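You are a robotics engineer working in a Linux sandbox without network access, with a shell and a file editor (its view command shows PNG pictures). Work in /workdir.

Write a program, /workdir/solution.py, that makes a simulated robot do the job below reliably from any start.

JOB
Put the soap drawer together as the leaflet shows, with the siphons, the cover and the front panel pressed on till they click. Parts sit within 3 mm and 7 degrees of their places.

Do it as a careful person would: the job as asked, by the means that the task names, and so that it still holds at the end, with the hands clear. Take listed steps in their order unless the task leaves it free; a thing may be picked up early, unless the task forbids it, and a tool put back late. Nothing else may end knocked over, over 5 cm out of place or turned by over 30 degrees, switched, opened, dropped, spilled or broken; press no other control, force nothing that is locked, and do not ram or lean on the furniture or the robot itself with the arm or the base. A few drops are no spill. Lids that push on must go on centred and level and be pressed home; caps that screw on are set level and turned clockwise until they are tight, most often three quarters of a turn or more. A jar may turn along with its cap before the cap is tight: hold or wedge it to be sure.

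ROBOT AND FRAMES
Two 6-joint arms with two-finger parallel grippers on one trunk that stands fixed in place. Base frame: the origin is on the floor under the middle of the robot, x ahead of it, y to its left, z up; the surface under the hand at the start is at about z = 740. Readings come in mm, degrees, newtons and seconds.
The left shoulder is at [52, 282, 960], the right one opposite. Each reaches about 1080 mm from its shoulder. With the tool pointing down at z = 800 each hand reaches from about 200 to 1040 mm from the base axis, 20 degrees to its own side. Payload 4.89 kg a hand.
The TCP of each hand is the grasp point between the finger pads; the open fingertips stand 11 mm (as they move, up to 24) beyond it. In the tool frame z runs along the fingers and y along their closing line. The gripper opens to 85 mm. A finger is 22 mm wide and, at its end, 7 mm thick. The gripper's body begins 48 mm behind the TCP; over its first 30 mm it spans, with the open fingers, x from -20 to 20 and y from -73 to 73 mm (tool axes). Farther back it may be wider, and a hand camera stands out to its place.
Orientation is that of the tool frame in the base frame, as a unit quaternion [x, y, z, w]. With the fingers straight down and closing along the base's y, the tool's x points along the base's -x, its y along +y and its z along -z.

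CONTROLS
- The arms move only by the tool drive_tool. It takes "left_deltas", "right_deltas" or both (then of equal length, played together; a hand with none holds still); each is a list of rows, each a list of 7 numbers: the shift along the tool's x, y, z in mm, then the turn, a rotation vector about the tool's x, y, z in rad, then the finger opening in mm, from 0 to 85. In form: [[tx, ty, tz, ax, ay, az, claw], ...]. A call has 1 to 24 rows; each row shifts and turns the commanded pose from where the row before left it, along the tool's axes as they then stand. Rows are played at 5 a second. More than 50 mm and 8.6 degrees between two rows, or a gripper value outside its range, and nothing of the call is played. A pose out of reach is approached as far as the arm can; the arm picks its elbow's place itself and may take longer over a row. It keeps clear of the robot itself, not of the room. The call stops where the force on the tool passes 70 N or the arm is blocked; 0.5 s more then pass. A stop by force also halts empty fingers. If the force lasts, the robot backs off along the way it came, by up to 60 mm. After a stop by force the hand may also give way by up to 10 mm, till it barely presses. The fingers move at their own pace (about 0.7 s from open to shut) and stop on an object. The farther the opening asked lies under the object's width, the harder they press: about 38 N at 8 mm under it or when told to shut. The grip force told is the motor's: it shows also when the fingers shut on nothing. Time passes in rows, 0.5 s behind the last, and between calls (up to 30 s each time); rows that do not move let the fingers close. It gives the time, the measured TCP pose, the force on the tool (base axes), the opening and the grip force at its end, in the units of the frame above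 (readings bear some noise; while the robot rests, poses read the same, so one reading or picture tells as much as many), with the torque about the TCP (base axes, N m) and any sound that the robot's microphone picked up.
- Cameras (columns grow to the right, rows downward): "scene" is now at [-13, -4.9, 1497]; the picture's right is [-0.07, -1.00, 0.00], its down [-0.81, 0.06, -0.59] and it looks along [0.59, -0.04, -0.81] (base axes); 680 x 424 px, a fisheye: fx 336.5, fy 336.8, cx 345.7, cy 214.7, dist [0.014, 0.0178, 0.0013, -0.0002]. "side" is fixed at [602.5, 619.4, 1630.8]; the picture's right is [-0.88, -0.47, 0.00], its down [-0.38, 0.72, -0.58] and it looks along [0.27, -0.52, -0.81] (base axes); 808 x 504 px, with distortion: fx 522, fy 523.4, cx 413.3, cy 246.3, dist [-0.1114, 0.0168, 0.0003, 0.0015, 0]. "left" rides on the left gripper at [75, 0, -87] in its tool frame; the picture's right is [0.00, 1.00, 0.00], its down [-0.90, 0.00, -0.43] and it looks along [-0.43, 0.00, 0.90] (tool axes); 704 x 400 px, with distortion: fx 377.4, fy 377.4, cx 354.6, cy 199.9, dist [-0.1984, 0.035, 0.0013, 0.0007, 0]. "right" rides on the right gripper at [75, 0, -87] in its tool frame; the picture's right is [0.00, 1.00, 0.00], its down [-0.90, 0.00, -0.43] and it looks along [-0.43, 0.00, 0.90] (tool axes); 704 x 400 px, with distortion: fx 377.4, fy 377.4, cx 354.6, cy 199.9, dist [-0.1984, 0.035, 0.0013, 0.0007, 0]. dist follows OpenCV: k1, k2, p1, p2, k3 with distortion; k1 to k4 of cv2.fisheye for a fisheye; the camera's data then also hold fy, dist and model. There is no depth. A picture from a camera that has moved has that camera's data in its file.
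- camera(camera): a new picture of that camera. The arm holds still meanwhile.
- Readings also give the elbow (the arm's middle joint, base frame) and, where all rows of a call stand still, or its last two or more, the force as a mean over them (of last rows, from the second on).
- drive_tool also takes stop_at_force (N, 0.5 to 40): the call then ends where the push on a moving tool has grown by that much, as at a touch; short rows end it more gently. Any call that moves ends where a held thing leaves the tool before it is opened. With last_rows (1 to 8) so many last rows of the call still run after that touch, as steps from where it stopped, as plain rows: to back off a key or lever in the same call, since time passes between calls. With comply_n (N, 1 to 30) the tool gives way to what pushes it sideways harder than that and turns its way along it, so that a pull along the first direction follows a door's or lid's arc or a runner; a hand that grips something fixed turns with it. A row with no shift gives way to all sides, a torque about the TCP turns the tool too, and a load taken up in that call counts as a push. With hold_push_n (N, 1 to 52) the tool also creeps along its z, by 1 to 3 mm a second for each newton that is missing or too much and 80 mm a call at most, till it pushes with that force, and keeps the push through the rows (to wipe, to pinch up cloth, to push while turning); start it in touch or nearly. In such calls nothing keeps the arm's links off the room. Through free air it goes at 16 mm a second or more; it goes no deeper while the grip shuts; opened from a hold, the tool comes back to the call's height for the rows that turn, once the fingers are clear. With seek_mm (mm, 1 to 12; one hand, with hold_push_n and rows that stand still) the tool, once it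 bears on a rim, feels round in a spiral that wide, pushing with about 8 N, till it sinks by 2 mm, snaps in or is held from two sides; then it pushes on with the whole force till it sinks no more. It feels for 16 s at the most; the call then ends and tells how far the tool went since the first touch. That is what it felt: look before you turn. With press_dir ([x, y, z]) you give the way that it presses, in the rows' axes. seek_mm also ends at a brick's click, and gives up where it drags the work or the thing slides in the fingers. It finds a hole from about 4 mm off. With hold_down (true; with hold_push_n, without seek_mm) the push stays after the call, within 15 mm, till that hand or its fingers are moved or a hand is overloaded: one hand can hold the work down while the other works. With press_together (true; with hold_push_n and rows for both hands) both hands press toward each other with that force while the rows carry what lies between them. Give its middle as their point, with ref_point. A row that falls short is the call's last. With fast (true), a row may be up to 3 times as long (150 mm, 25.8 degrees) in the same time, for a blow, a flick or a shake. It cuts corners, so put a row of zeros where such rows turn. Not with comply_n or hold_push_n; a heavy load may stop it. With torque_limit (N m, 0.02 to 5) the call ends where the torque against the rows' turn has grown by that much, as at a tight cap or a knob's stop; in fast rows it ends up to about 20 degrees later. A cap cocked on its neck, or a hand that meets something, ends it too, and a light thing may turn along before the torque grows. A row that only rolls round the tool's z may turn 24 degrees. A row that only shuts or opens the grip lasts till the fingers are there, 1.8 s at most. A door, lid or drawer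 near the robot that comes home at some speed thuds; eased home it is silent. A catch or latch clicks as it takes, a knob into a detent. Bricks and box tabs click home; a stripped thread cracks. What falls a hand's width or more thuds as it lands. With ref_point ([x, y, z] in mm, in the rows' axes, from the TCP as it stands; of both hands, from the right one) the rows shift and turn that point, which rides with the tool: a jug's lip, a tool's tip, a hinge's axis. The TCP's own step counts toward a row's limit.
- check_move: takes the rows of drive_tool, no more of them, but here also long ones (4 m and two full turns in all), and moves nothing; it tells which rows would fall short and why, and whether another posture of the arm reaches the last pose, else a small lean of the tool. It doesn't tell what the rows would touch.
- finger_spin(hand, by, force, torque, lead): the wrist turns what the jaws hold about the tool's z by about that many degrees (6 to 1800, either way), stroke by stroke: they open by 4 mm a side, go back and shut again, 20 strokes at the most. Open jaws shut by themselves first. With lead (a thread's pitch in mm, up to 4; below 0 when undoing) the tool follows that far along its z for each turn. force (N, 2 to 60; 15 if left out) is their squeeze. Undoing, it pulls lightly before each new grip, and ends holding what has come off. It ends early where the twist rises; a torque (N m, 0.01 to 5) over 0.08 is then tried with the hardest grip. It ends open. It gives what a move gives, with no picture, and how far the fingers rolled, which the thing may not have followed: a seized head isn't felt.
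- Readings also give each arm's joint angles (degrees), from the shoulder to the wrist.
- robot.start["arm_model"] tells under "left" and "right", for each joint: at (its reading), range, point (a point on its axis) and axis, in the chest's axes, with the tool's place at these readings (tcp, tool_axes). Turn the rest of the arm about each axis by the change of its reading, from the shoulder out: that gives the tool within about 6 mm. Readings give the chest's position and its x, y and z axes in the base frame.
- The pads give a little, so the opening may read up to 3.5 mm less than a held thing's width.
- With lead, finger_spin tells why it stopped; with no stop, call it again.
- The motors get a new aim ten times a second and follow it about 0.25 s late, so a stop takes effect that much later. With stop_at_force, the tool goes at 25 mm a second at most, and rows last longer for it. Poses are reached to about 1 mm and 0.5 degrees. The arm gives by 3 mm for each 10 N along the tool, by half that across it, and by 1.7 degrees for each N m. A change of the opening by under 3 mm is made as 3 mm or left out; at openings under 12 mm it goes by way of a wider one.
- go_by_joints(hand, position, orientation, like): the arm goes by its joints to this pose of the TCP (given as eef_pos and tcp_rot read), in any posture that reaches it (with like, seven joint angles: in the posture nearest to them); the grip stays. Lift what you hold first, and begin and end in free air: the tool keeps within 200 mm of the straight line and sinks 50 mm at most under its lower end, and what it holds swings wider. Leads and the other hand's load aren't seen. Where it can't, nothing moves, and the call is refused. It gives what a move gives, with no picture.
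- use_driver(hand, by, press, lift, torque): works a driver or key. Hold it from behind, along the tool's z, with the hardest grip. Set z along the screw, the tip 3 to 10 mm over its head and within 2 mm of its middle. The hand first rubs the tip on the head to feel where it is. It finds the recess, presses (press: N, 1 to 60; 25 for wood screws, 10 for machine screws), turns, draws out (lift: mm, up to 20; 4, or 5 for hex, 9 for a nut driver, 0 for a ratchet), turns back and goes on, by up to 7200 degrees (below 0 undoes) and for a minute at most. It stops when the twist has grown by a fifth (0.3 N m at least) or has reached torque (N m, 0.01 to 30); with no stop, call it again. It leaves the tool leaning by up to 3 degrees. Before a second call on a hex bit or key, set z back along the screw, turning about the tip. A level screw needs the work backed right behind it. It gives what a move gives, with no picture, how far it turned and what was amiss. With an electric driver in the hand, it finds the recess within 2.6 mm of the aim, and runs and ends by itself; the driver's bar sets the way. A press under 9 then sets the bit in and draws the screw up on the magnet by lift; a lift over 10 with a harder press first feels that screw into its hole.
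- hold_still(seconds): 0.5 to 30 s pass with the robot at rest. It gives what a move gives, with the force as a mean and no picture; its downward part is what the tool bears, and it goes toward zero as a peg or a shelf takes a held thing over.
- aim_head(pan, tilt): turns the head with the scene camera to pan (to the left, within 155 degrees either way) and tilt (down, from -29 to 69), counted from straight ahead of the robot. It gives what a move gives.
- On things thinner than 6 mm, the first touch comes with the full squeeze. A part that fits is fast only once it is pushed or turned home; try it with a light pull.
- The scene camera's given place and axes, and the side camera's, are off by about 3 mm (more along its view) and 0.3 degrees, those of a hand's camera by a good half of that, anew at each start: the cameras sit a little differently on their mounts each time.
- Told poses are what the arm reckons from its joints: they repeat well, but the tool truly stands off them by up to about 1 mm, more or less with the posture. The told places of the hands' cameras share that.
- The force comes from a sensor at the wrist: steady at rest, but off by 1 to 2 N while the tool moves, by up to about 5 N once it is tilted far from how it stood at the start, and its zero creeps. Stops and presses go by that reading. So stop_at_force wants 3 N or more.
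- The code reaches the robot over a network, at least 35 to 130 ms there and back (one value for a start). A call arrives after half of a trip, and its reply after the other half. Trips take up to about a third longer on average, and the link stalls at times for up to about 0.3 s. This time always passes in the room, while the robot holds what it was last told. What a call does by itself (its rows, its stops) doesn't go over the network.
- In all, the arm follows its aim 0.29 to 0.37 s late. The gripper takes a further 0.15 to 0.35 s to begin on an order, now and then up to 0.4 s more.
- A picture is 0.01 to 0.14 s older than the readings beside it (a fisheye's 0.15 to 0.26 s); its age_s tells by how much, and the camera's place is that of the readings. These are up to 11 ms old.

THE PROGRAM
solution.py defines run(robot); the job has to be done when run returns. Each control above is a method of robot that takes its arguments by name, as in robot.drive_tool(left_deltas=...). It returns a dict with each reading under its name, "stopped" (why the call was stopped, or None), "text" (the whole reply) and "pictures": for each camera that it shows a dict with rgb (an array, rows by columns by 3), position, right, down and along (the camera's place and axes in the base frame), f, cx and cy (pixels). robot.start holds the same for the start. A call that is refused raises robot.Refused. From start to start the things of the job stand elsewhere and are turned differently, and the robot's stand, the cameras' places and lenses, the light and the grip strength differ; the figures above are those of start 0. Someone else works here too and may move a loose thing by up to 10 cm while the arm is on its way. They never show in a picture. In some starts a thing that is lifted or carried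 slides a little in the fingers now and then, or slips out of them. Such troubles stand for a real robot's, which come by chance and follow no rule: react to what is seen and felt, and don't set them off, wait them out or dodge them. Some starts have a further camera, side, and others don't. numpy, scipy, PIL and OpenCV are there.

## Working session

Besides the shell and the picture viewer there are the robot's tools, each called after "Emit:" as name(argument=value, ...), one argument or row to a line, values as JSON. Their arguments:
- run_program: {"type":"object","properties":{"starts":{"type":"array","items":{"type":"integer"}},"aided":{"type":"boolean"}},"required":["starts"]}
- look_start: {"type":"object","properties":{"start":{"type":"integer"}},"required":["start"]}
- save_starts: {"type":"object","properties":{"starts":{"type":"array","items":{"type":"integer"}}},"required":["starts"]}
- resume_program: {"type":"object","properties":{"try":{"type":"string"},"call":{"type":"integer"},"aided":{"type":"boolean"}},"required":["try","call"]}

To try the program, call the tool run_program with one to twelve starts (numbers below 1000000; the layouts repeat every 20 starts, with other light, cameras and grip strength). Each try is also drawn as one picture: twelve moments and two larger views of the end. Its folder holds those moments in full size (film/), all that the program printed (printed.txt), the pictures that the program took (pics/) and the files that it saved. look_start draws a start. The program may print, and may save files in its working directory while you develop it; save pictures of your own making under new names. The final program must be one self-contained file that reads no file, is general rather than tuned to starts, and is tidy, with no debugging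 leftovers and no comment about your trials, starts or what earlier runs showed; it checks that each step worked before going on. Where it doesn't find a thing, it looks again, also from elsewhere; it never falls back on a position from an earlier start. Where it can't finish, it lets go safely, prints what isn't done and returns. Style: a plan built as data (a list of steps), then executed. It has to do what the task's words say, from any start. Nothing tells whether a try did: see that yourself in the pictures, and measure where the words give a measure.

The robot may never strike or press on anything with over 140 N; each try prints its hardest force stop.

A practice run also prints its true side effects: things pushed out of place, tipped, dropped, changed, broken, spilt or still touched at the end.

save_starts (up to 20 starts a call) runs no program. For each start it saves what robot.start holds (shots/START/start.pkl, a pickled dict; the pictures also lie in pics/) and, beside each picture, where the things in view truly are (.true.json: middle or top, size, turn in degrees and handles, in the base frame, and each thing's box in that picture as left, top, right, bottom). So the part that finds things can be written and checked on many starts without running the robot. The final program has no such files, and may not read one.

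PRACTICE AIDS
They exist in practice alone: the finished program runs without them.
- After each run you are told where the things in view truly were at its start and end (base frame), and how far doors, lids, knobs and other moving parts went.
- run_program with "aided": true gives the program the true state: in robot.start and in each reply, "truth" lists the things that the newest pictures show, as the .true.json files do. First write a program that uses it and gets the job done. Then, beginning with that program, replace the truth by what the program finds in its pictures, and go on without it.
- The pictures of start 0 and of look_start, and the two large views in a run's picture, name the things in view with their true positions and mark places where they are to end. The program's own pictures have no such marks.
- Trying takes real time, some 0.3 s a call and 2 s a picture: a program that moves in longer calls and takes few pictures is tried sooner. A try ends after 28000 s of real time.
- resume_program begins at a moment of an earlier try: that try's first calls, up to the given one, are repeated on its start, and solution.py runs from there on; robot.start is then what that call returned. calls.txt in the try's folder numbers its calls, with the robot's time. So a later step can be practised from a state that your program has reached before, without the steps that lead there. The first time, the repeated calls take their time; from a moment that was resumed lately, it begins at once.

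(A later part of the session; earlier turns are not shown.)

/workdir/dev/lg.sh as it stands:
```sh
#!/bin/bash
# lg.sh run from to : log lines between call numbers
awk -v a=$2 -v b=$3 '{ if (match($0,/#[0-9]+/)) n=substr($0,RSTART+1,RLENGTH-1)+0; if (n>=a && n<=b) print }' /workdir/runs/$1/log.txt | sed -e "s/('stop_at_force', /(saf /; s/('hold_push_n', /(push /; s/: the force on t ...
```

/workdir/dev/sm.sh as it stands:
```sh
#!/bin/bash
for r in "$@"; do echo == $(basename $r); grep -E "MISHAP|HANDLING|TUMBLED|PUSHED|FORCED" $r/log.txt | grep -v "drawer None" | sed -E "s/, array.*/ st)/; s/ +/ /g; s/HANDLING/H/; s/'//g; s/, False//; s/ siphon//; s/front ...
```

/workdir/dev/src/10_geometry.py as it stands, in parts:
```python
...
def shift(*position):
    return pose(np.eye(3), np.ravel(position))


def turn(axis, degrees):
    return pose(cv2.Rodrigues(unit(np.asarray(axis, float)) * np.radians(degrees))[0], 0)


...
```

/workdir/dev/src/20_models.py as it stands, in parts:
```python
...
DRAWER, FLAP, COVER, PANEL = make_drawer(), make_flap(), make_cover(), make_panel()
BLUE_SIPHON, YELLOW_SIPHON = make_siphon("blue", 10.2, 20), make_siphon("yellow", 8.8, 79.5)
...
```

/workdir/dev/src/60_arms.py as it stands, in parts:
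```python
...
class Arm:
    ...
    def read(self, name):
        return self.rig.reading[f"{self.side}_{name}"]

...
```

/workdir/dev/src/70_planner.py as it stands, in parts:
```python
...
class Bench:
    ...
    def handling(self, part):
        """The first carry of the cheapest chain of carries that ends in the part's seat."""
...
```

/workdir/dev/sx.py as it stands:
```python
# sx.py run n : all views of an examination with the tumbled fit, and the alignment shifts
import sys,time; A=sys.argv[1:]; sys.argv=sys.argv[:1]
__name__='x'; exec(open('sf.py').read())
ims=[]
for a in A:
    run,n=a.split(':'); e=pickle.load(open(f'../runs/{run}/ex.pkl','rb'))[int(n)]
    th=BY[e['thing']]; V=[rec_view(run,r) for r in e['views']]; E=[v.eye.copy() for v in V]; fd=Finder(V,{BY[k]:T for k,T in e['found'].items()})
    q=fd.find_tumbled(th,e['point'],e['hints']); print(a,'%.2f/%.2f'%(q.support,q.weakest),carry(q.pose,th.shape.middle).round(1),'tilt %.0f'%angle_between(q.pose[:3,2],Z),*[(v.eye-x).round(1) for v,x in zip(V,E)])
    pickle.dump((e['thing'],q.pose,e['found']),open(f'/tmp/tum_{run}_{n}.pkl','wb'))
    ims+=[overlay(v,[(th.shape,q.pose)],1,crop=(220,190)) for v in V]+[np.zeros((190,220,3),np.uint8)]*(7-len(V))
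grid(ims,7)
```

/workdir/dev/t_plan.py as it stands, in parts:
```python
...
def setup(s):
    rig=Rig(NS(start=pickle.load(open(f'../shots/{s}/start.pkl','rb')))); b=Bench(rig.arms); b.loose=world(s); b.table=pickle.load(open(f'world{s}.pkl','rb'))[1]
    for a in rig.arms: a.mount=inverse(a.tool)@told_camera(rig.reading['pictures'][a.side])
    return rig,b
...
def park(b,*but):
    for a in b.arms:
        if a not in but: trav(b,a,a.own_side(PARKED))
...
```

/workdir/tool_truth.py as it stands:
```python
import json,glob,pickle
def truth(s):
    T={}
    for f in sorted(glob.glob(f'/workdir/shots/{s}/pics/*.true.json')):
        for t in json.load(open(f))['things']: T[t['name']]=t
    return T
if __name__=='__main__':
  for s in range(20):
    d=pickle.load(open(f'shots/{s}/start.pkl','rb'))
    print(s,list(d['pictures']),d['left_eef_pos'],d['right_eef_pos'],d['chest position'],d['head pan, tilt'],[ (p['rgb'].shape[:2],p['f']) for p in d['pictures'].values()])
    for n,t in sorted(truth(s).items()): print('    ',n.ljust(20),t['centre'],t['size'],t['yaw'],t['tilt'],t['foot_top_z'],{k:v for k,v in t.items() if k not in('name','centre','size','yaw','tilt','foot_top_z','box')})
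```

Emit:
run_program(
  starts=[51,52,53,54,55,56,57,58,59,60],
  aided=true,
)

```text
start 51: the program ran to its end; ended at 1250 s after 555 calls; force stops 0; side effects: none; picture: runs/019_start51/film.png
truly, at the start (base frame, mm): soap drawer middle [808.0, -60.0, 767.0], turned -107.0 degrees; liquid flap middle [830.0, 175.0, 771.0], turned -96.0 degrees; softener siphon middle [651.0, 44.0, 755.0], turned -54.0 degrees; bleach siphon middle [732.0, 276.0, 763.0], turned -88.0 degrees; siphon cover middle [977.0, -350.0, 751.0], turned -81.0 degrees; drawer front panel middle [752.0, -367.0, 776.0], turned 168.0 degrees; slotted block middle [830.0, 175.0, 749.0], turned -96.0 degrees
truly, at the end (base frame, mm): soap drawer middle [844.0, -146.0, 767.0], turned -110.0 degrees; liquid flap middle [830.0, -105.0, 769.0], turned 70.0 degrees; softener siphon middle [864.0, -170.0, 770.0], turned -7.0 degrees; bleach siphon middle [844.0, -226.0, 770.0], turned 144.0 degrees; siphon cover middle [855.0, -198.0, 801.0], turned -110.0 degrees; drawer front panel middle [804.0, -257.0, 776.0], turned -110.0 degrees
slide the flap down between its ribs: the flap has slipped out of the fingers
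slide the flap down between its ribs: the right hand stopped in row 10 (right hand): the force on the tool changed by as much as was asked; the commanded pose now lies on the row's line, as far along as the tool got
press the blue siphon onto its post: the blue siphon has slipped out of the fingers
press the yellow siphon onto its post: the yellow siphon has slipped out of the fingers
press the cover on over the siphons: the cover has slipped out of the fingers
press the cover on over the siphons: the right hand stopped in row 10 (right hand): the force on the tool changed by as much as was asked; the commanded pose now lies on the row's line, as far along as the tool got
press the cover on over the siphons: the right hand stopped in row 10 (right hand): the force on the tool changed by as much as was asked; the commanded pose now lies on the row's line, as far along as the tool got
press the cover on over the siphons: the cover is not where it was
press the front panel down its rail: the front panel has slipped out of the fingers
The soap drawer is put together.

start 52: the program did not end by itself; ended at 341 s after 148 calls; force stops 0; side effects: none; picture: runs/019_start52/film.png
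truly, at the start (base frame, mm): soap drawer middle [644.0, 10.0, 767.0], turned -27.0 degrees; liquid flap middle [756.0, 197.0, 771.0], turned -88.0 degrees; softener siphon middle [662.0, 174.0, 755.0], turned -64.0 degrees; bleach siphon middle [643.0, 389.0, 754.0], turned 10.0 degrees; siphon cover middle [676.0, -287.0, 751.0], turned -94.0 degrees; drawer front panel middle [604.0, -198.0, 776.0], turned 174.0 degrees; slotted block middle [756.0, 197.0, 749.0], turned -88.0 degrees
truly, at the end (base frame, mm): soap drawer middle [647.0, 9.0, 767.0], turned -27.0 degrees; liquid flap middle [604.0, 0.0, 769.0], turned 153.0 degrees; softener siphon middle [582.0, 125.0, 755.0], turned -117.0 degrees; bleach siphon middle [643.0, 389.0, 754.0], turned 10.0 degrees; siphon cover middle [676.0, -287.0, 751.0], turned -94.0 degrees; drawer front panel middle [604.0, -198.0, 776.0], turned 174.0 degrees; slotted block middle [757.0, 197.0, 749.0], turned -88.0 degrees; soap drawer leaflet middle [976.0, -2.0, 873.0], turned -102.0 degrees
slide the flap down between its ribs: the flap has slipped out of the fingers
press the blue siphon onto its post: the blue siphon has slipped out of the fingers

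start 53: the program ran to its end; ended at 1003 s after 446 calls; force stops 0; side effects: none; picture: runs/019_start53/film.png
truly, at the start (base frame, mm): soap drawer middle [755.0, 92.0, 767.0], turned -161.0 degrees; liquid flap middle [876.0, 283.0, 771.0], turned -107.0 degrees; softener siphon middle [762.0, 239.0, 755.0], turned -42.0 degrees; bleach siphon middle [604.0, 331.0, 754.0], turned -133.0 degrees; siphon cover middle [764.0, -316.0, 751.0], turned 137.0 degrees; drawer front panel middle [605.0, -138.0, 776.0], turned 168.0 degrees; slotted block middle [876.0, 283.0, 749.0], turned -107.0 degrees
truly, at the end (base frame, mm): soap drawer middle [757.0, 91.0, 767.0], turned -161.0 degrees; liquid flap middle [781.0, 128.0, 769.0], turned -161.0 degrees; softener siphon middle [751.0, 61.0, 770.0], turned -174.0 degrees; bleach siphon middle [695.0, 42.0, 770.0], turned 2.0 degrees; siphon cover middle [723.0, 51.0, 801.0], turned 19.0 degrees; drawer front panel middle [645.0, 53.0, 776.0], turned -161.0 degrees
slide the flap down between its ribs: the flap has slipped out of the fingers
press the blue siphon onto its post: the blue siphon has slipped out of the fingers
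press the blue siphon onto its post: the blue siphon has slipped out of the fingers
press the blue siphon onto its post: the blue siphon has slipped out of the fingers
press the yellow siphon onto its post: the yellow siphon has slipped out of the fingers
press the cover on over the siphons: the cover has slipped out of the fingers
The soap drawer is put together.

start 54: the program ran to its end; ended at 778 s after 361 calls; force stops 0; side effects: none; picture: runs/019_start54/film.png
truly, at the start (base frame, mm): soap drawer middle [742.0, 25.0, 767.0], turned 13.0 degrees; liquid flap middle [798.0, 185.0, 771.0], turned -118.0 degrees; softener siphon middle [625.0, 179.0, 755.0], turned 159.0 degrees; bleach siphon middle [849.0, 335.0, 754.0], turned -154.0 degrees; siphon cover middle [761.0, -207.0, 751.0], turned -102.0 degrees; drawer front panel middle [637.0, -188.0, 752.0], turned 16.0 degrees; slotted block middle [798.0, 185.0, 749.0], turned -118.0 degrees
truly, at the end (base frame, mm): soap drawer middle [735.0, 22.0, 767.0], turned 13.0 degrees; liquid flap middle [708.0, -12.0, 769.0], turned 13.0 degrees; softener siphon middle [745.0, 52.0, 770.0], turned -61.0 degrees; bleach siphon middle [802.0, 65.0, 770.0], turned 47.0 degrees; siphon cover middle [773.0, 59.0, 801.0], turned -167.0 degrees; drawer front panel middle [851.0, 48.0, 776.0], turned 13.0 degrees
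slide the flap down between its ribs: the flap has slipped out of the fingers
slide the flap down between its ribs: the flap has slipped out of the fingers
slide the flap down between its ribs: the drawer is not where it was
press the front panel down its rail: the front panel has slipped out of the fingers
The soap drawer is put together.

start 55: the program ran to its end; ended at 1087 s after 469 calls; force stops 0; side effects: none; picture: runs/019_start55/film.png
truly, at the start (base frame, mm): soap drawer middle [761.0, -134.0, 767.0], turned 15.0 degrees; liquid flap middle [895.0, 64.0, 771.0], turned -58.0 degrees; softener siphon middle [653.0, 109.0, 755.0], turned 177.0 degrees; bleach siphon middle [621.0, 265.0, 763.0], turned -63.0 degrees; siphon cover middle [985.0, -332.0, 751.0], turned -32.0 degrees; drawer front panel middle [705.0, -311.0, 776.0], turned 176.0 degrees; slotted block middle [895.0, 64.0, 749.0], turned -58.0 degrees
truly, at the end (base frame, mm): soap drawer middle [766.0, -137.0, 767.0], turned 14.0 degrees; liquid flap middle [740.0, -171.0, 769.0], turned 14.0 degrees; softener siphon middle [775.0, -107.0, 770.0], turned 140.0 degrees; bleach siphon middle [832.0, -93.0, 770.0], turned 35.0 degrees; siphon cover middle [804.0, -100.0, 801.0], turned 14.0 degrees; drawer front panel middle [881.0, -109.0, 776.0], turned 14.0 degrees
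slide the flap down between its ribs: the flap has slipped out of the fingers
slide the flap down between its ribs: there is no way to take the flap to its place
press the blue siphon onto its post: the blue siphon has slipped out of the fingers
press the yellow siphon onto its post: the yellow siphon has slipped out of the fingers
press the cover on over the siphons: the cover has been moved
press the cover on over the siphons: the cover has slipped out of the fingers
press the front panel down its rail: the front panel has slipped out of the fingers
The soap drawer is put together.

start 56: the program ran to its end; ended at 1324 s after 475 calls; force stops 0; side effects: none; picture: runs/019_start56/film.png
truly, at the start (base frame, mm): soap drawer middle [709.0, -15.0, 767.0], turned 114.0 degrees; liquid flap middle [866.0, 144.0, 771.0], turned -96.0 degrees; softener siphon middle [640.0, 166.0, 763.0], turned -97.0 degrees; bleach siphon middle [824.0, 260.0, 763.0], turned -82.0 degrees; siphon cover middle [873.0, -279.0, 751.0], turned 10.0 degrees; drawer front panel middle [604.0, -231.0, 752.0], turned -56.0 degrees; slotted block middle [866.0, 144.0, 749.0], turned -96.0 degrees; soap drawer leaflet middle [1036.0, 24.0, 873.0], turned -88.0 degrees
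truly, at the end (base frame, mm): soap drawer middle [709.0, -15.0, 767.0], turned 114.0 degrees; liquid flap middle [747.0, -36.0, 769.0], turned -66.0 degrees; softener siphon middle [678.0, -11.0, 770.0], turned -130.0 degrees; bleach siphon middle [654.0, 57.0, 768.0], turned -125.0 degrees; siphon cover middle [873.0, -279.0, 751.0], turned 10.0 degrees; drawer front panel middle [604.0, -231.0, 752.0], turned -56.0 degrees
press the blue siphon onto its post: the blue siphon is not where it was
press the yellow siphon onto its post: the yellow siphon has slipped out of the fingers
press the yellow siphon onto its post: there is no way to take the yellow siphon to its place
press the yellow siphon onto its post: there is no way to take the yellow siphon to its place
press the yellow siphon onto its post: there is no way to take the yellow siphon to its place
press the yellow siphon onto its post: there is no way to take the yellow siphon to its place
press the yellow siphon onto its post: there is no way to take the yellow siphon to its place
press the yellow siphon onto its post: there is no way to take the yellow siphon to its place
press the yellow siphon onto its post: there is no way to take the yellow siphon to its place
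press the yellow siphon onto its post: there is no way to take the yellow siphon to its place
press the yellow siphon onto its post: there is no way to take the yellow siphon to its place
press the yellow siphon onto its post: there is no way to take the yellow siphon to its place
press the yellow siphon onto its post: there is no way to take the yellow siphon to its place
press the yellow siphon onto its post: there is no way to take the yellow siphon to its place
press the yellow siphon onto its post: there is no way to take the yellow siphon to its place
Not done: press the yellow siphon onto its post; press the cover on over the siphons; press the front panel down its rail; take the hands away

start 57: the program ran to its end; ended at 1002 s after 356 calls; force stops 0; side effects: sd flap on the floor; picture: runs/019_start57/film.png
truly, at the start (base frame, mm): soap drawer middle [853.0, 94.0, 767.0], turned -93.0 degrees; liquid flap middle [903.0, 311.0, 771.0], turned -109.0 degrees; softener siphon middle [764.0, 300.0, 755.0], turned -154.0 degrees; bleach siphon middle [698.0, 447.0, 754.0], turned 37.0 degrees; siphon cover middle [835.0, -163.0, 751.0], turned -108.0 degrees; drawer front panel middle [697.0, -78.0, 752.0], turned -30.0 degrees; slotted block middle [903.0, 311.0, 749.0], turned -109.0 degrees
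truly, at the end (base frame, mm): soap drawer middle [538.0, -386.0, 767.0], turned 51.0 degrees; liquid flap middle [750.0, -763.0, 5.0], turned 88.0 degrees; softener siphon middle [764.0, 300.0, 755.0], turned -154.0 degrees; bleach siphon middle [698.0, 447.0, 754.0], turned 37.0 degrees; siphon cover middle [835.0, -163.0, 751.0], turned -108.0 degrees; drawer front panel middle [697.0, -78.0, 752.0], turned -30.0 degrees
slide the flap down between its ribs: the flap has slipped out of the fingers
slide the flap down between its ribs: the flap has slipped out of the fingers
slide the flap down between its ribs: the flap is not where it was
slide the flap down between its ribs: the drawer is not where it was
slide the flap down between its ribs: the drawer is nowhere to be seen
slide the flap down between its ribs: the drawer is nowhere to be seen
slide the flap down between its ribs: the drawer is nowhere to be seen
slide the flap down between its ribs: the drawer is nowhere to be seen
slide the flap down between its ribs: the drawer is nowhere to be seen
slide the flap down between its ribs: the drawer is nowhere to be seen
slide the flap down between its ribs: there is no way to take the flap to its place
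slide the flap down between its ribs: there is no way to take the flap to its place
slide the flap down between its ribs: there is no way to take the flap to its place
slide the flap down between its ribs: there is no way to take the flap to its place
Not done: slide the flap down between its ribs; press the blue siphon onto its post; press the yellow siphon onto its post; press the cover on over the siphons; press the front panel down its rail; take the hands away

start 58: the program ran to its end; ended at 827 s after 258 calls; force stops 0; side effects: sd flap is still touched; sd drawer is still touched; picture: runs/019_start58/film.png
truly, at the start (base frame, mm): soap drawer middle [717.0, 24.0, 767.0], turned -100.0 degrees; liquid flap middle [889.0, 255.0, 771.0], turned -113.0 degrees; softener siphon middle [764.0, 213.0, 763.0], turned -74.0 degrees; bleach siphon middle [639.0, 202.0, 763.0], turned -82.0 degrees; siphon cover middle [813.0, -277.0, 751.0], turned -72.0 degrees; drawer front panel middle [678.0, -251.0, 752.0], turned -16.0 degrees
truly, at the end (base frame, mm): soap drawer middle [542.0, 403.0, 1090.0], turned -34.0 degrees; liquid flap middle [502.0, 397.0, 1073.0], turned -35.0 degrees; softener siphon middle [764.0, 213.0, 763.0], turned -74.0 degrees; bleach siphon middle [639.0, 202.0, 763.0], turned -82.0 degrees; siphon cover middle [813.0, -277.0, 751.0], turned -72.0 degrees; drawer front panel middle [678.0, -251.0, 752.0], turned -16.0 degrees
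slide the flap down between its ribs: the flap has slipped out of the fingers
slide the flap down between its ribs: the flap is not where it was
slide the flap down between its ribs: the drawer is not where it was
slide the flap down between its ribs: the drawer is nowhere to be seen
slide the flap down between its ribs: the drawer is nowhere to be seen
slide the flap down between its ribs: the drawer is nowhere to be seen
slide the flap down between its ribs: the drawer is nowhere to be seen
slide the flap down between its ribs: the drawer is nowhere to be seen
slide the flap down between its ribs: the drawer is nowhere to be seen
slide the flap down between its ribs: the drawer is nowhere to be seen
slide the flap down between its ribs: the drawer is nowhere to be seen
slide the flap down between its ribs: the drawer is nowhere to be seen
slide the flap down between its ribs: the drawer is nowhere to be seen
slide the flap down between its ribs: the drawer is nowhere to be seen
Not done: slide the flap down between its ribs; press the blue siphon onto its post; press the yellow siphon onto its post; press the cover on over the siphons; press the front panel down its rail; take the hands away

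start 59: the program ran to its end; ended at 1542 s after 590 calls; force stops 0; side effects: none; picture: runs/019_start59/film.png
truly, at the start (base frame, mm): soap drawer middle [789.0, 152.0, 767.0], turned 96.0 degrees; liquid flap middle [807.0, 337.0, 771.0], turned -91.0 degrees; softener siphon middle [658.0, 273.0, 763.0], turned -112.0 degrees; bleach siphon middle [599.0, 449.0, 754.0], turned -46.0 degrees; siphon cover middle [768.0, -107.0, 751.0], turned 8.0 degrees; drawer front panel middle [578.0, 41.0, 752.0], turned 155.0 degrees; slotted block middle [807.0, 337.0, 749.0], turned -91.0 degrees
truly, at the end (base frame, mm): soap drawer middle [789.0, 153.0, 767.0], turned 97.0 degrees; liquid flap middle [820.0, 122.0, 769.0], turned 97.0 degrees; softener siphon middle [761.0, 166.0, 770.0], turned -67.0 degrees; bleach siphon middle [756.0, 237.0, 769.0], turned -72.0 degrees; siphon cover middle [768.0, -107.0, 751.0], turned 8.0 degrees; drawer front panel middle [578.0, 41.0, 752.0], turned 155.0 degrees
slide the flap down between its ribs: the flap has slipped out of the fingers
slide the flap down between its ribs: the flap is not where it was
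press the yellow siphon onto its post: the yellow siphon has slipped out of the fingers
press the yellow siphon onto its post: there is no way to take the yellow siphon to its place
press the yellow siphon onto its post: there is no way to take the yellow siphon to its place
press the yellow siphon onto its post: there is no way to take the yellow siphon to its place
press the yellow siphon onto its post: there is no way to take the yellow siphon to its place
press the yellow siphon onto its post: there is no way to take the yellow siphon to its place
press the yellow siphon onto its post: there is no way to take the yellow siphon to its place
press the yellow siphon onto its post: there is no way to take the yellow siphon to its place
press the yellow siphon onto its post: there is no way to take the yellow siphon to its place
press the yellow siphon onto its post: there is no way to take the yellow siphon to its place
press the yellow siphon onto its post: there is no way to take the yellow siphon to its place
press the yellow siphon onto its post: there is no way to take the yellow siphon to its place
press the yellow siphon onto its post: there is no way to take the yellow siphon to its place
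press the yellow siphon onto its post: there is no way to take the yellow siphon to its place
Not done: press the yellow siphon onto its post; press the cover on over the siphons; press the front panel down its rail; take the hands away

start 60: the program ran to its end; ended at 745 s after 347 calls; force stops 0; side effects: none; picture: runs/019_start60/film.png
truly, at the start (base frame, mm): soap drawer middle [821.0, 133.0, 767.0], turned -120.0 degrees; liquid flap middle [993.0, 284.0, 771.0], turned -62.0 degrees; softener siphon middle [801.0, 322.0, 755.0], turned 174.0 degrees; bleach siphon middle [865.0, 453.0, 754.0], turned 171.0 degrees; siphon cover middle [916.0, -168.0, 751.0], turned 139.0 degrees; drawer front panel middle [750.0, -111.0, 752.0], turned -143.0 degrees
truly, at the end (base frame, mm): soap drawer middle [822.0, 133.0, 767.0], turned -120.0 degrees; liquid flap middle [816.0, 176.0, 769.0], turned 60.0 degrees; softener siphon middle [837.0, 106.0, 770.0], turned -7.0 degrees; bleach siphon middle [808.0, 55.0, 770.0], turned -3.0 degrees; siphon cover middle [823.0, 80.0, 801.0], turned 60.0 degrees; drawer front panel middle [763.0, 31.0, 776.0], turned -121.0 degrees
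slide the flap down between its ribs: the flap has slipped out of the fingers
press the blue siphon onto its post: the blue siphon has slipped out of the fingers
press the front panel down its rail: the front panel has slipped out of the fingers
The soap drawer is put together.
```

```bash
cd /workdir/dev; tail -12 ../runs/019_start52/printed.txt | cut -c1-200; tail -3 ../runs/019_start52/log.txt | cut -c1-200; tail -2 ../runs/019_start52/calls.txt; for s in 52 54 57 58; do bash sm.sh ../runs/019_start$s | head -7; done
```

```text
slide the flap down between its ribs: the flap has slipped out of the fingers
press the blue siphon onto its post: the blue siphon has slipped out of the fingers
    fit#148 drawer u0.89/0.77 d [-2.1  1.2  1.9 -0.  -0.  -0. ] at [646.6   8.7 769.4]
    fit#148 drawer u0.98/0.96 d [-1.6  0.8  2.1  0.   0.   0.1] at [646.9   8.2 769.6]
  TUMBLED#148 blue siphon u0.91/0.89 [583.  123.5 755.1] tilt 79 err 2 true [582.0, 125.0, 755.0] 79
147 340.6 s drive_tool
148 340.6 s camera
== 019_start52
(l12/0:0.2)|DROP 0.89|
  M#26 the flap slipped| T#54 u0.78/0.75 tilt 83 err 3 true 83|(r24, 6.0/46:37.0)|PUSHED flap True|(l14/45:9.3 st)|(r14/0:1.8)|DROP 0.70|
  M#118 the blue slipped| T#148 u0.91/0.89 tilt 79 err 2 true 79|
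== 019_start54
(l12/0:0.2)|DROP 0.47|
  M#26 the flap slipped| T#55 u0.82/0.79 tilt 83 err 2 true 83|(l24, 6.0/84:42.9 st)|
  M#68 the flap slipped| T#97 u0.82/0.80 tilt 83 err 1 true 83|(l24, 6.0/39:30.5)|
  M#118 the drawer is not where it was| T#148 u0.80/0.76 tilt 1 err 1 true 0|PUSHED flap True|(l14/45:9.1 st)|(l14/0:1.8)|(l14/60:10.2 st)|(l14/0:1.8)|(r14/0:0.9)|(r72/90:18.9 st)|DROP 0.61|
  M#270 the panel slipped| T#300 u0.94/0.90 tilt 90 err 2 true 90|(r72/90:19.6 st)|(r23.6/45:11.0 st)|(l23.6/0:2.9)|
== 019_start57
(l12/0:0.2)|DROP 0.70|
  M#26 the flap slipped| T#55 u0.69/0.66 tilt 180 err 2 true 180|(r50*/135:53.3 st)|
  M#69 the flap slipped| T#98 u0.66/0.60 tilt 180 err 1 true 180|(l50*/135:53.3 st)|
  M#116 the flap is not where it was| T#146 u0.86/0.82 tilt 83 err 1 true 83|(r24, 6.0/39:31.5)|
  M#168 the drawer is not where it was|
  M#184 the drawer is nowhere to be seen|
== 019_start58
(l12/0:0.2)|DROP 0.92|
  M#26 the flap slipped| T#56 u0.80/0.76 tilt 59 err 1 true 59|(r4*/60:63.2 st)|
  M#74 the flap is not where it was| T#103 u0.85/0.83 tilt 83 err 1 true 83|(l24, 6.0/39:31.7)|
  M#123 the drawer is not where it was|
  M#138 the drawer is nowhere to be seen|
  M#150 the drawer is nowhere to be seen|
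```

```bash
cd /workdir/dev; bash lg.sh 019_start58 114 125 135; echo; bash lg.sh 019_start54 113 119 135; python3 - <<'E'
import cv2,numpy as np,glob
ims=[]
for run,ns in (('019_start58',(118,123)),('019_start57',(168,)),('019_start54',(118,))):
    calls=[int(l.split()[0]) for l in open(f'../runs/{run}/calls.txt') if l.strip().endswith('camera')]
    al=[f for f in sorted(glob.glob(f'../runs/{run}/pics/*.png')) if '/000_' not in f]
    for n in ns: ims.append(cv2.imread(al[np.searchsorted(calls,n,'right')-1])[:,150:550])
cv2.imwrite('../v/a.jpg',np.hstack(ims))
E
```

```text
 #114 t299.4 l rows6 [692.7, 45.5, 867.7] F [0.5, -0.2, 1.2] gap 24.0 off 0.5 
 fit#115 drawer u0.97/0.96 d [-1.3 -1.8 1.1 0. 0. -0.2] at [715.3 22.5 768.6]
 fit#116 flap u1.00/1.00 d [-0.1 0.5 -6.1 -0.1 -0. -0.2] at [695.6 61.6 838.7]
 fit#116 flap u0.92/0.90 d [-0. 0.4 -5.2 -0.1 1.6 -0.3] at [695.7 62.3 838. ]
 fit#116 drawer u0.97/0.96 d [-1.2 -1.7 1.1 0. 0. -0.2] at [715.4 22.6 768.6]
 #117 t301.1 l rows3 [691.6, 44.4, 857.1] F [1.2, 0.7, 1.6] gap 24.0 off 0.3 
 fit#118 flap u1.00/1.00 d [-0.1 0. -0.6 -0.1 -0.1 0. ] at [694.4 60.5 828.8]
 fit#118 flap u0.87/0.87 d [ 0.2 -0. 2.2 -0.1 2.9 0. ] at [694.6 61.6 826.3]
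 fit#118 drawer u1.00/1.00 d [-0. -0. 1.2 0.1 0.1 0.1] at [715.3 22.6 768.7]
 line_up goal [691.3 44.7 796.7] tool [691.6 44.4 857.1] aim [691.4 44.6 856.9]
 #119 t302.6 l rows2 [691.5, 44.4, 853.0] F [0.9, 0.6, 0.9] gap 24.0 off 0.3 
 #120 t308.2 l rows24 (saf 6.0) [691.6, 44.2, 801.5] F [0.7, 0.1, 2.0] gap 24.0 off 0.4 
 let_go flap in drawer [ -29.8 -27.1 8.3 -0.3 -0. -180. ]
 #121 t314.2 l rows2 [691.5, 44.2, 801.3] F [0.1, 0.4, 1.2] gap 25.9 off 0.3 
 #122 t316.2 l rows6 [686.7, 15.9, 841.6] F [0.8, 1.4, -2.4] gap 25.9 off 0.5 
 fit#123 drawer u0.45/0.33 d [-1.1 0.7 -1.3 -0. 0.1 0.2] at [714.3 23.3 766.2]
MISHAP#123 the drawer is not where it was
 #124 t318.9 l rows9 [681.5, -12.1, 931.8] F [1.0, 0.3, -2.2] gap 25.9 off 1.1 
 #125 t324.0 l rows21 [499.7, 400.1, 1108.0] F [0.2, 0.4, -2.9] gap 25.9 off 2.0 

 fit#113 flap u0.84/0.82 d [-0. 0. -0. 0. 0.1 0. ] at [715.6 -10.7 828.1]
 fit#113 flap u0.85/0.82 d [-1.4 -0. 0.3 0. 0.9 0. ] at [716.7 -10.4 827.7]
 fit#113 drawer u0.84/0.63 d [-1.6 -0.3 2. -0.1 -0. 0.1] at [741.1 23.8 769.5]
 line_up goal [702. -13.5 799.3] tool [701.1 -14. 859. ] aim [701.3 -13.8 858.9]
 #114 t264.8 l rows2 [702.4, -13.0, 855.8] F [-0.2, -1.6, -1.2] gap 23.9 off 0.4 
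 #115 t269.9 l rows22 (saf 6.0) [701.8, -13.8, 808.7] F [0.2, -1.2, -1.1] gap 23.9 off 0.3 
 let_go flap in drawer [-30.3 -27.7 12.9 0. 0.1 180. ]
 #116 t271.4 l rows2 [701.9, -13.8, 808.8] F [0.0, -1.5, -1.3] gap 29.4 off 0.2 
 #117 t273.3 l rows6 [673.2, -20.4, 849.2] F [0.2, -1.0, -1.5] gap 30.1 off 0.3 
 fit#118 drawer u0.68/0.36 d [-3.5 -2.4 1.6 0.1 0.1 -0.2] at [739.7 22. 769.1]
MISHAP#118 the drawer is not where it was
 #119 t276.0 l rows9 [644.7, -27.4, 940.0] F [-0.1, -1.6, -1.3] gap 30.1 off 0.3 
```

View /workdir/v/a.jpg

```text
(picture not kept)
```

```bash
cd /workdir/dev; export OMP_NUM_THREADS=1 OPENBLAS_NUM_THREADS=1; ls ../runs/019_start52; grep -h cpu ../runs/019*/log.txt | xargs; for s in 51 55 56 59; do bash sm.sh ../runs/019_start$s | head -$((s<56?11:6)); done; python3 sx.py 019_start56:1 019_start59:2 | cut -c1-70
```

```text
calls.txt
film
film.png
log.txt
pics
printed.txt
solution.py
cpu 268.29620841999997 cpu 189.874619321 cpu 134.098626702 cpu 228.883135325 cpu 471.210015941 cpu 331.314359373 cpu 306.669335442 cpu 468.365658358 cpu 118.327441258
== 019_start51
(l12/0:0.2)|DROP 0.70|
  M#26 the flap slipped| T#56 u0.79/0.75 tilt 83 err 1 true 83|(r24*/120:53.1 st)|
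  M#65 the right hand stopped in row 10 (right hand): the force on the tool changed by as much as| T#95 u0.79/0.70 tilt 83 err 1 true 83|(r24, 6.0/39:31.0)|PUSHED flap True|(r14/45:9.1 st)|DROP 0.64|
  M#134 the blue slipped| T#164 u0.97/0.96 tilt 79 err 1 true 79|(l14/45:9.1 st)|(r14/0:1.9)|(r14/15:5.2)|DROP 0.55|
  M#216 the yellow slipped| T#246 u0.87/0.79 tilt 75 err 4 true 76|(l14/38:9.0 st)|(r14/0:1.9)|(r14/8:1.6)|DROP 0.80|
  M#301 the cover slipped| T#331 u0.73/0.68 tilt 180 err 3 true 180|(r57*/135:75.6 st)|
  M#339 the right hand stopped in row 10 (right hand): the force on the tool changed by as much a| T#369 u0.72/0.65 tilt 179 err 3 true 180|(r57*/135:76.6 st)|
  M#376 the right hand stopped in row 10 (right hand): the force on the tool changed by as much a| T#406 u0.72/0.63 tilt 180 err 4 true 180|(r57*/180:83.2 st)|(l57*/135:70.9 st)|
  M#441 the cover is not where it was| T#471 u0.88/0.79 tilt 0 err 4 true 0|(r14/8:3.3)|(r23.6/0:2.2)|DROP 0.55|
  M#504 the panel slipped| T#532 u0.89/0.86 tilt 0 err 3 true 0|(r23.6/0:2.2)|
== 019_start55
(l12/8:1.3)|DROP 0.82|
  M#26 the flap slipped| T#56 u0.44/0.37 tilt 96 err 8 true 83| T#72 u0.88/0.65 tilt 166 err 419 true 83|
  M#72 there is no way to take the flap to its place| T#100 u0.84/0.84 tilt 83 err 3 true 83|(r50*/75:51.6 st)|(r24, 6.0/39:31.5)|PUSHED flap True|(r14/38:9.0 st)|(r14/0:1.8)|DROP 0.99|
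  M#171 the blue slipped| T#201 u0.89/0.87 tilt 1 err 1 true 0|PUSHED blue True|(l14/8:3.1)|DROP 0.60|
  M#222 the yellow slipped| T#252 u0.86/0.78 tilt 75 err 3 true 76|(l14/45:9.0 st)|(r14/0:1.9)|(r14/8:2.1)|
  M#294 the cover has been moved| T#325 u0.86/0.84 tilt 0 err 2 true 0|(r14/0:1.3)|DROP 0.68|
  M#338 the cover slipped| T#367 u0.90/0.89 tilt 0 err 2 true 0|(r14/0:1.8)|(r23.6/0:2.4)|DROP 0.85|
  M#405 the panel slipped| T#433 u0.87/0.83 tilt 0 err 1 true 0|(r23.6/0:2.9)|
== 019_start56
(l12/0:0.3)|PUSHED flap True|(l14/0:1.8)|
  M#44 the blue is not where it was| T#73 u1.00/1.00 tilt 0 err 3 true 0|(l14/0:1.8)|(l14/0:1.8)|DROP 0.94|
  M#105 the yellow slipped| T#134 u0.97/0.95 tilt 37 err 1 true 37|
  M#134 there is no way to take the yellow to its place| T#162 u0.98/0.96 tilt 37 err 2 true 37|
  M#162 there is no way to take the yellow to its place| T#190 u0.95/0.93 tilt 37 err 2 true 37|
== 019_start59
(l12/0:0.2)|DROP 0.79|
  M#26 the flap slipped| T#56 u0.78/0.75 tilt 90 err 1 true 90|(l50*/90:54.8 st)|(r24, 6.0/39:39.4)|
  M#79 the flap is not where it was| T#109 u0.86/0.82 tilt 83 err 0 true 83|(r24, 6.0/39:31.4)|(l12/0:1.6)|PUSHED flap True|(l14/0:1.8)|(l14/45:9.1 st)|(l14/0:1.8)|DROP 0.89|
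  M#221 the yellow slipped| T#251 u0.95/0.93 tilt 51 err 1 true 52|
  M#251 there is no way to take the yellow to its place| T#279 u0.94/0.92 tilt 51 err 1 true 52|
019_start56:1 0.97/0.96 [654.8  56.  767.9] tilt 37 [ 0.8 -0.6 -2.2] [
019_start59:2 0.95/0.93 [755.9 236.5 769.5] tilt 51 [ 0.3 -0.6 -1.7] [
```

View /workdir/v/a.jpg

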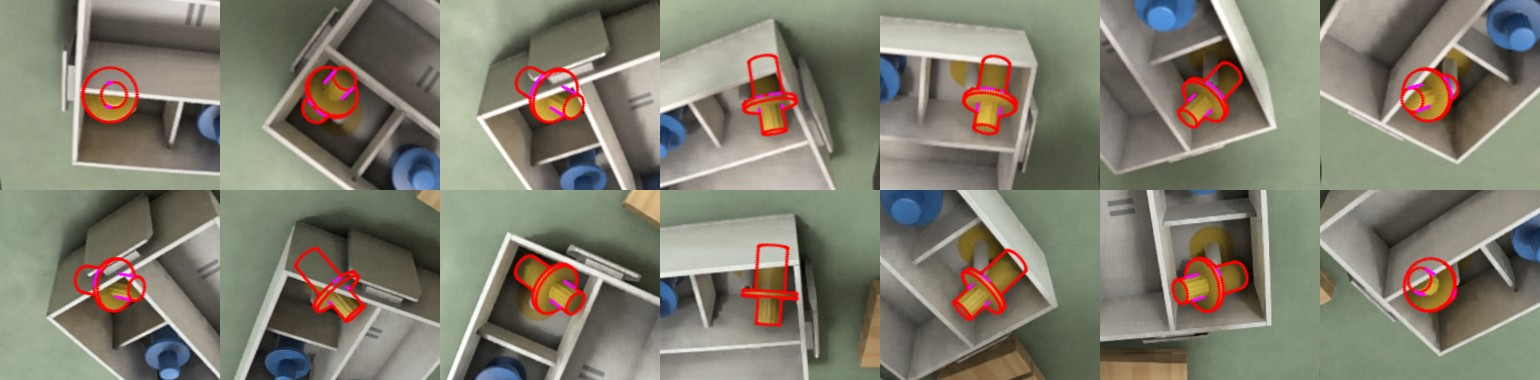

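```bash
cd /workdir/dev; export OMP_NUM_THREADS=1 OPENBLAS_NUM_THREADS=1; free -m | head -2; cat > /tmp/q.py <<'E'
import sys,resource; __name__='x'; exec(open('t_plan.py').read())
rig,b=setup(12); park(b); del b.loose[FLAP]; b.fitted.append(FLAP); p=BLUE_SIPHON
b.loose[p]=shift(583,123.5,740)@turn(Z,-117+180)@p.rests[1]
for b.setbacks in (1,3):
    t0=time.time(); h=b.handling(p); print(h.grasp.cost,time.time()-t0,resource.getrusage(0).ru_maxrss/1e3)
E
python3 /tmp/q.py; ls -l --time-style=full-iso ../runs/019_start52 ../runs/019_start60 | cut -c30-120
```

```text
               total        used        free      shared  buff/cache   available
Mem:            3984         351        3525          13         338        3633
9.60242807023511 6.81541109085083 662.82
9.705767063331407 27.534053564071655 734.612


038 1970-01-01 00:00:00.000000000 +0000 calls.txt
096 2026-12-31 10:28:03.256357054 +0000 film
142 1970-01-01 00:00:00.000000000 +0000 film.png
997 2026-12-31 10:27:25.008355441 +0000 log.txt
096 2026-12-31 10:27:05.501447598 +0000 pics
162 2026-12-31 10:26:06.900352146 +0000 printed.txt
155 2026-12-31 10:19:42.493288485 +0000 solution.py



343 1970-01-01 00:00:00.000000000 +0000 calls.txt
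470 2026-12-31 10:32:33.590705796 +0000 ex.pkl
096 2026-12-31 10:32:50.368369164 +0000 film
368 1970-01-01 00:00:00.000000000 +0000 film.png
183 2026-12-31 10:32:33.588368456 +0000 fits.pkl
152 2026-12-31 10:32:33.592368456 +0000 log.txt
288 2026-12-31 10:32:31.239465334 +0000 pics
279 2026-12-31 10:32:33.580368456 +0000 printed.txt
155 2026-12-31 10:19:14.694276261 +0000 solution.py
```

```bash
cd /workdir/dev; export OMP_NUM_THREADS=1 OPENBLAS_NUM_THREADS=1; echo "import resource; print(resource.getrusage(0).ru_maxrss//1000,'MB')" >> sx.py; python3 sx.py 019_start55:0 019_start55:1 019_start57:1 2>&1 | sed 's/  */ /g' | cut -c1-190
```

```text
019_start55:0 0.44/0.40 [645.6 103.3 743.8] tilt 92 [ 0.4 0. -1.3] [ 0.5 -0.3 -1.4] [-0.2 0.1 -1.6] [ 0.1 -0.9 -1.1] [-0.1 0.6 -1.5] [ 0.2 0.4 -1.4] [ 0.4 0.2 -1.4]
019_start55:1 0.82/0.76 [ 700.8 -317.2 788.8] tilt 154 [ 0.1 -0.1 -1.5] [-0.2 -0. -1.2] [ 0.1 0.2 -1.3] [ 0.4 0.8 -1.4] [-0.1 1.6 -1.3] [ 0.4 0.5 -1.4] [ 0.6 0.1 -1.5]
019_start57:1 0.66/0.60 [692.7 161.8 766.1] tilt 180 [0. 0. 0.] [0. 0. 0.] [0. 0. 0.] [0. 0. 0.] [0. 0. 0.] [0. 0. 0.] [0. 0. 0.]
810 MB
```

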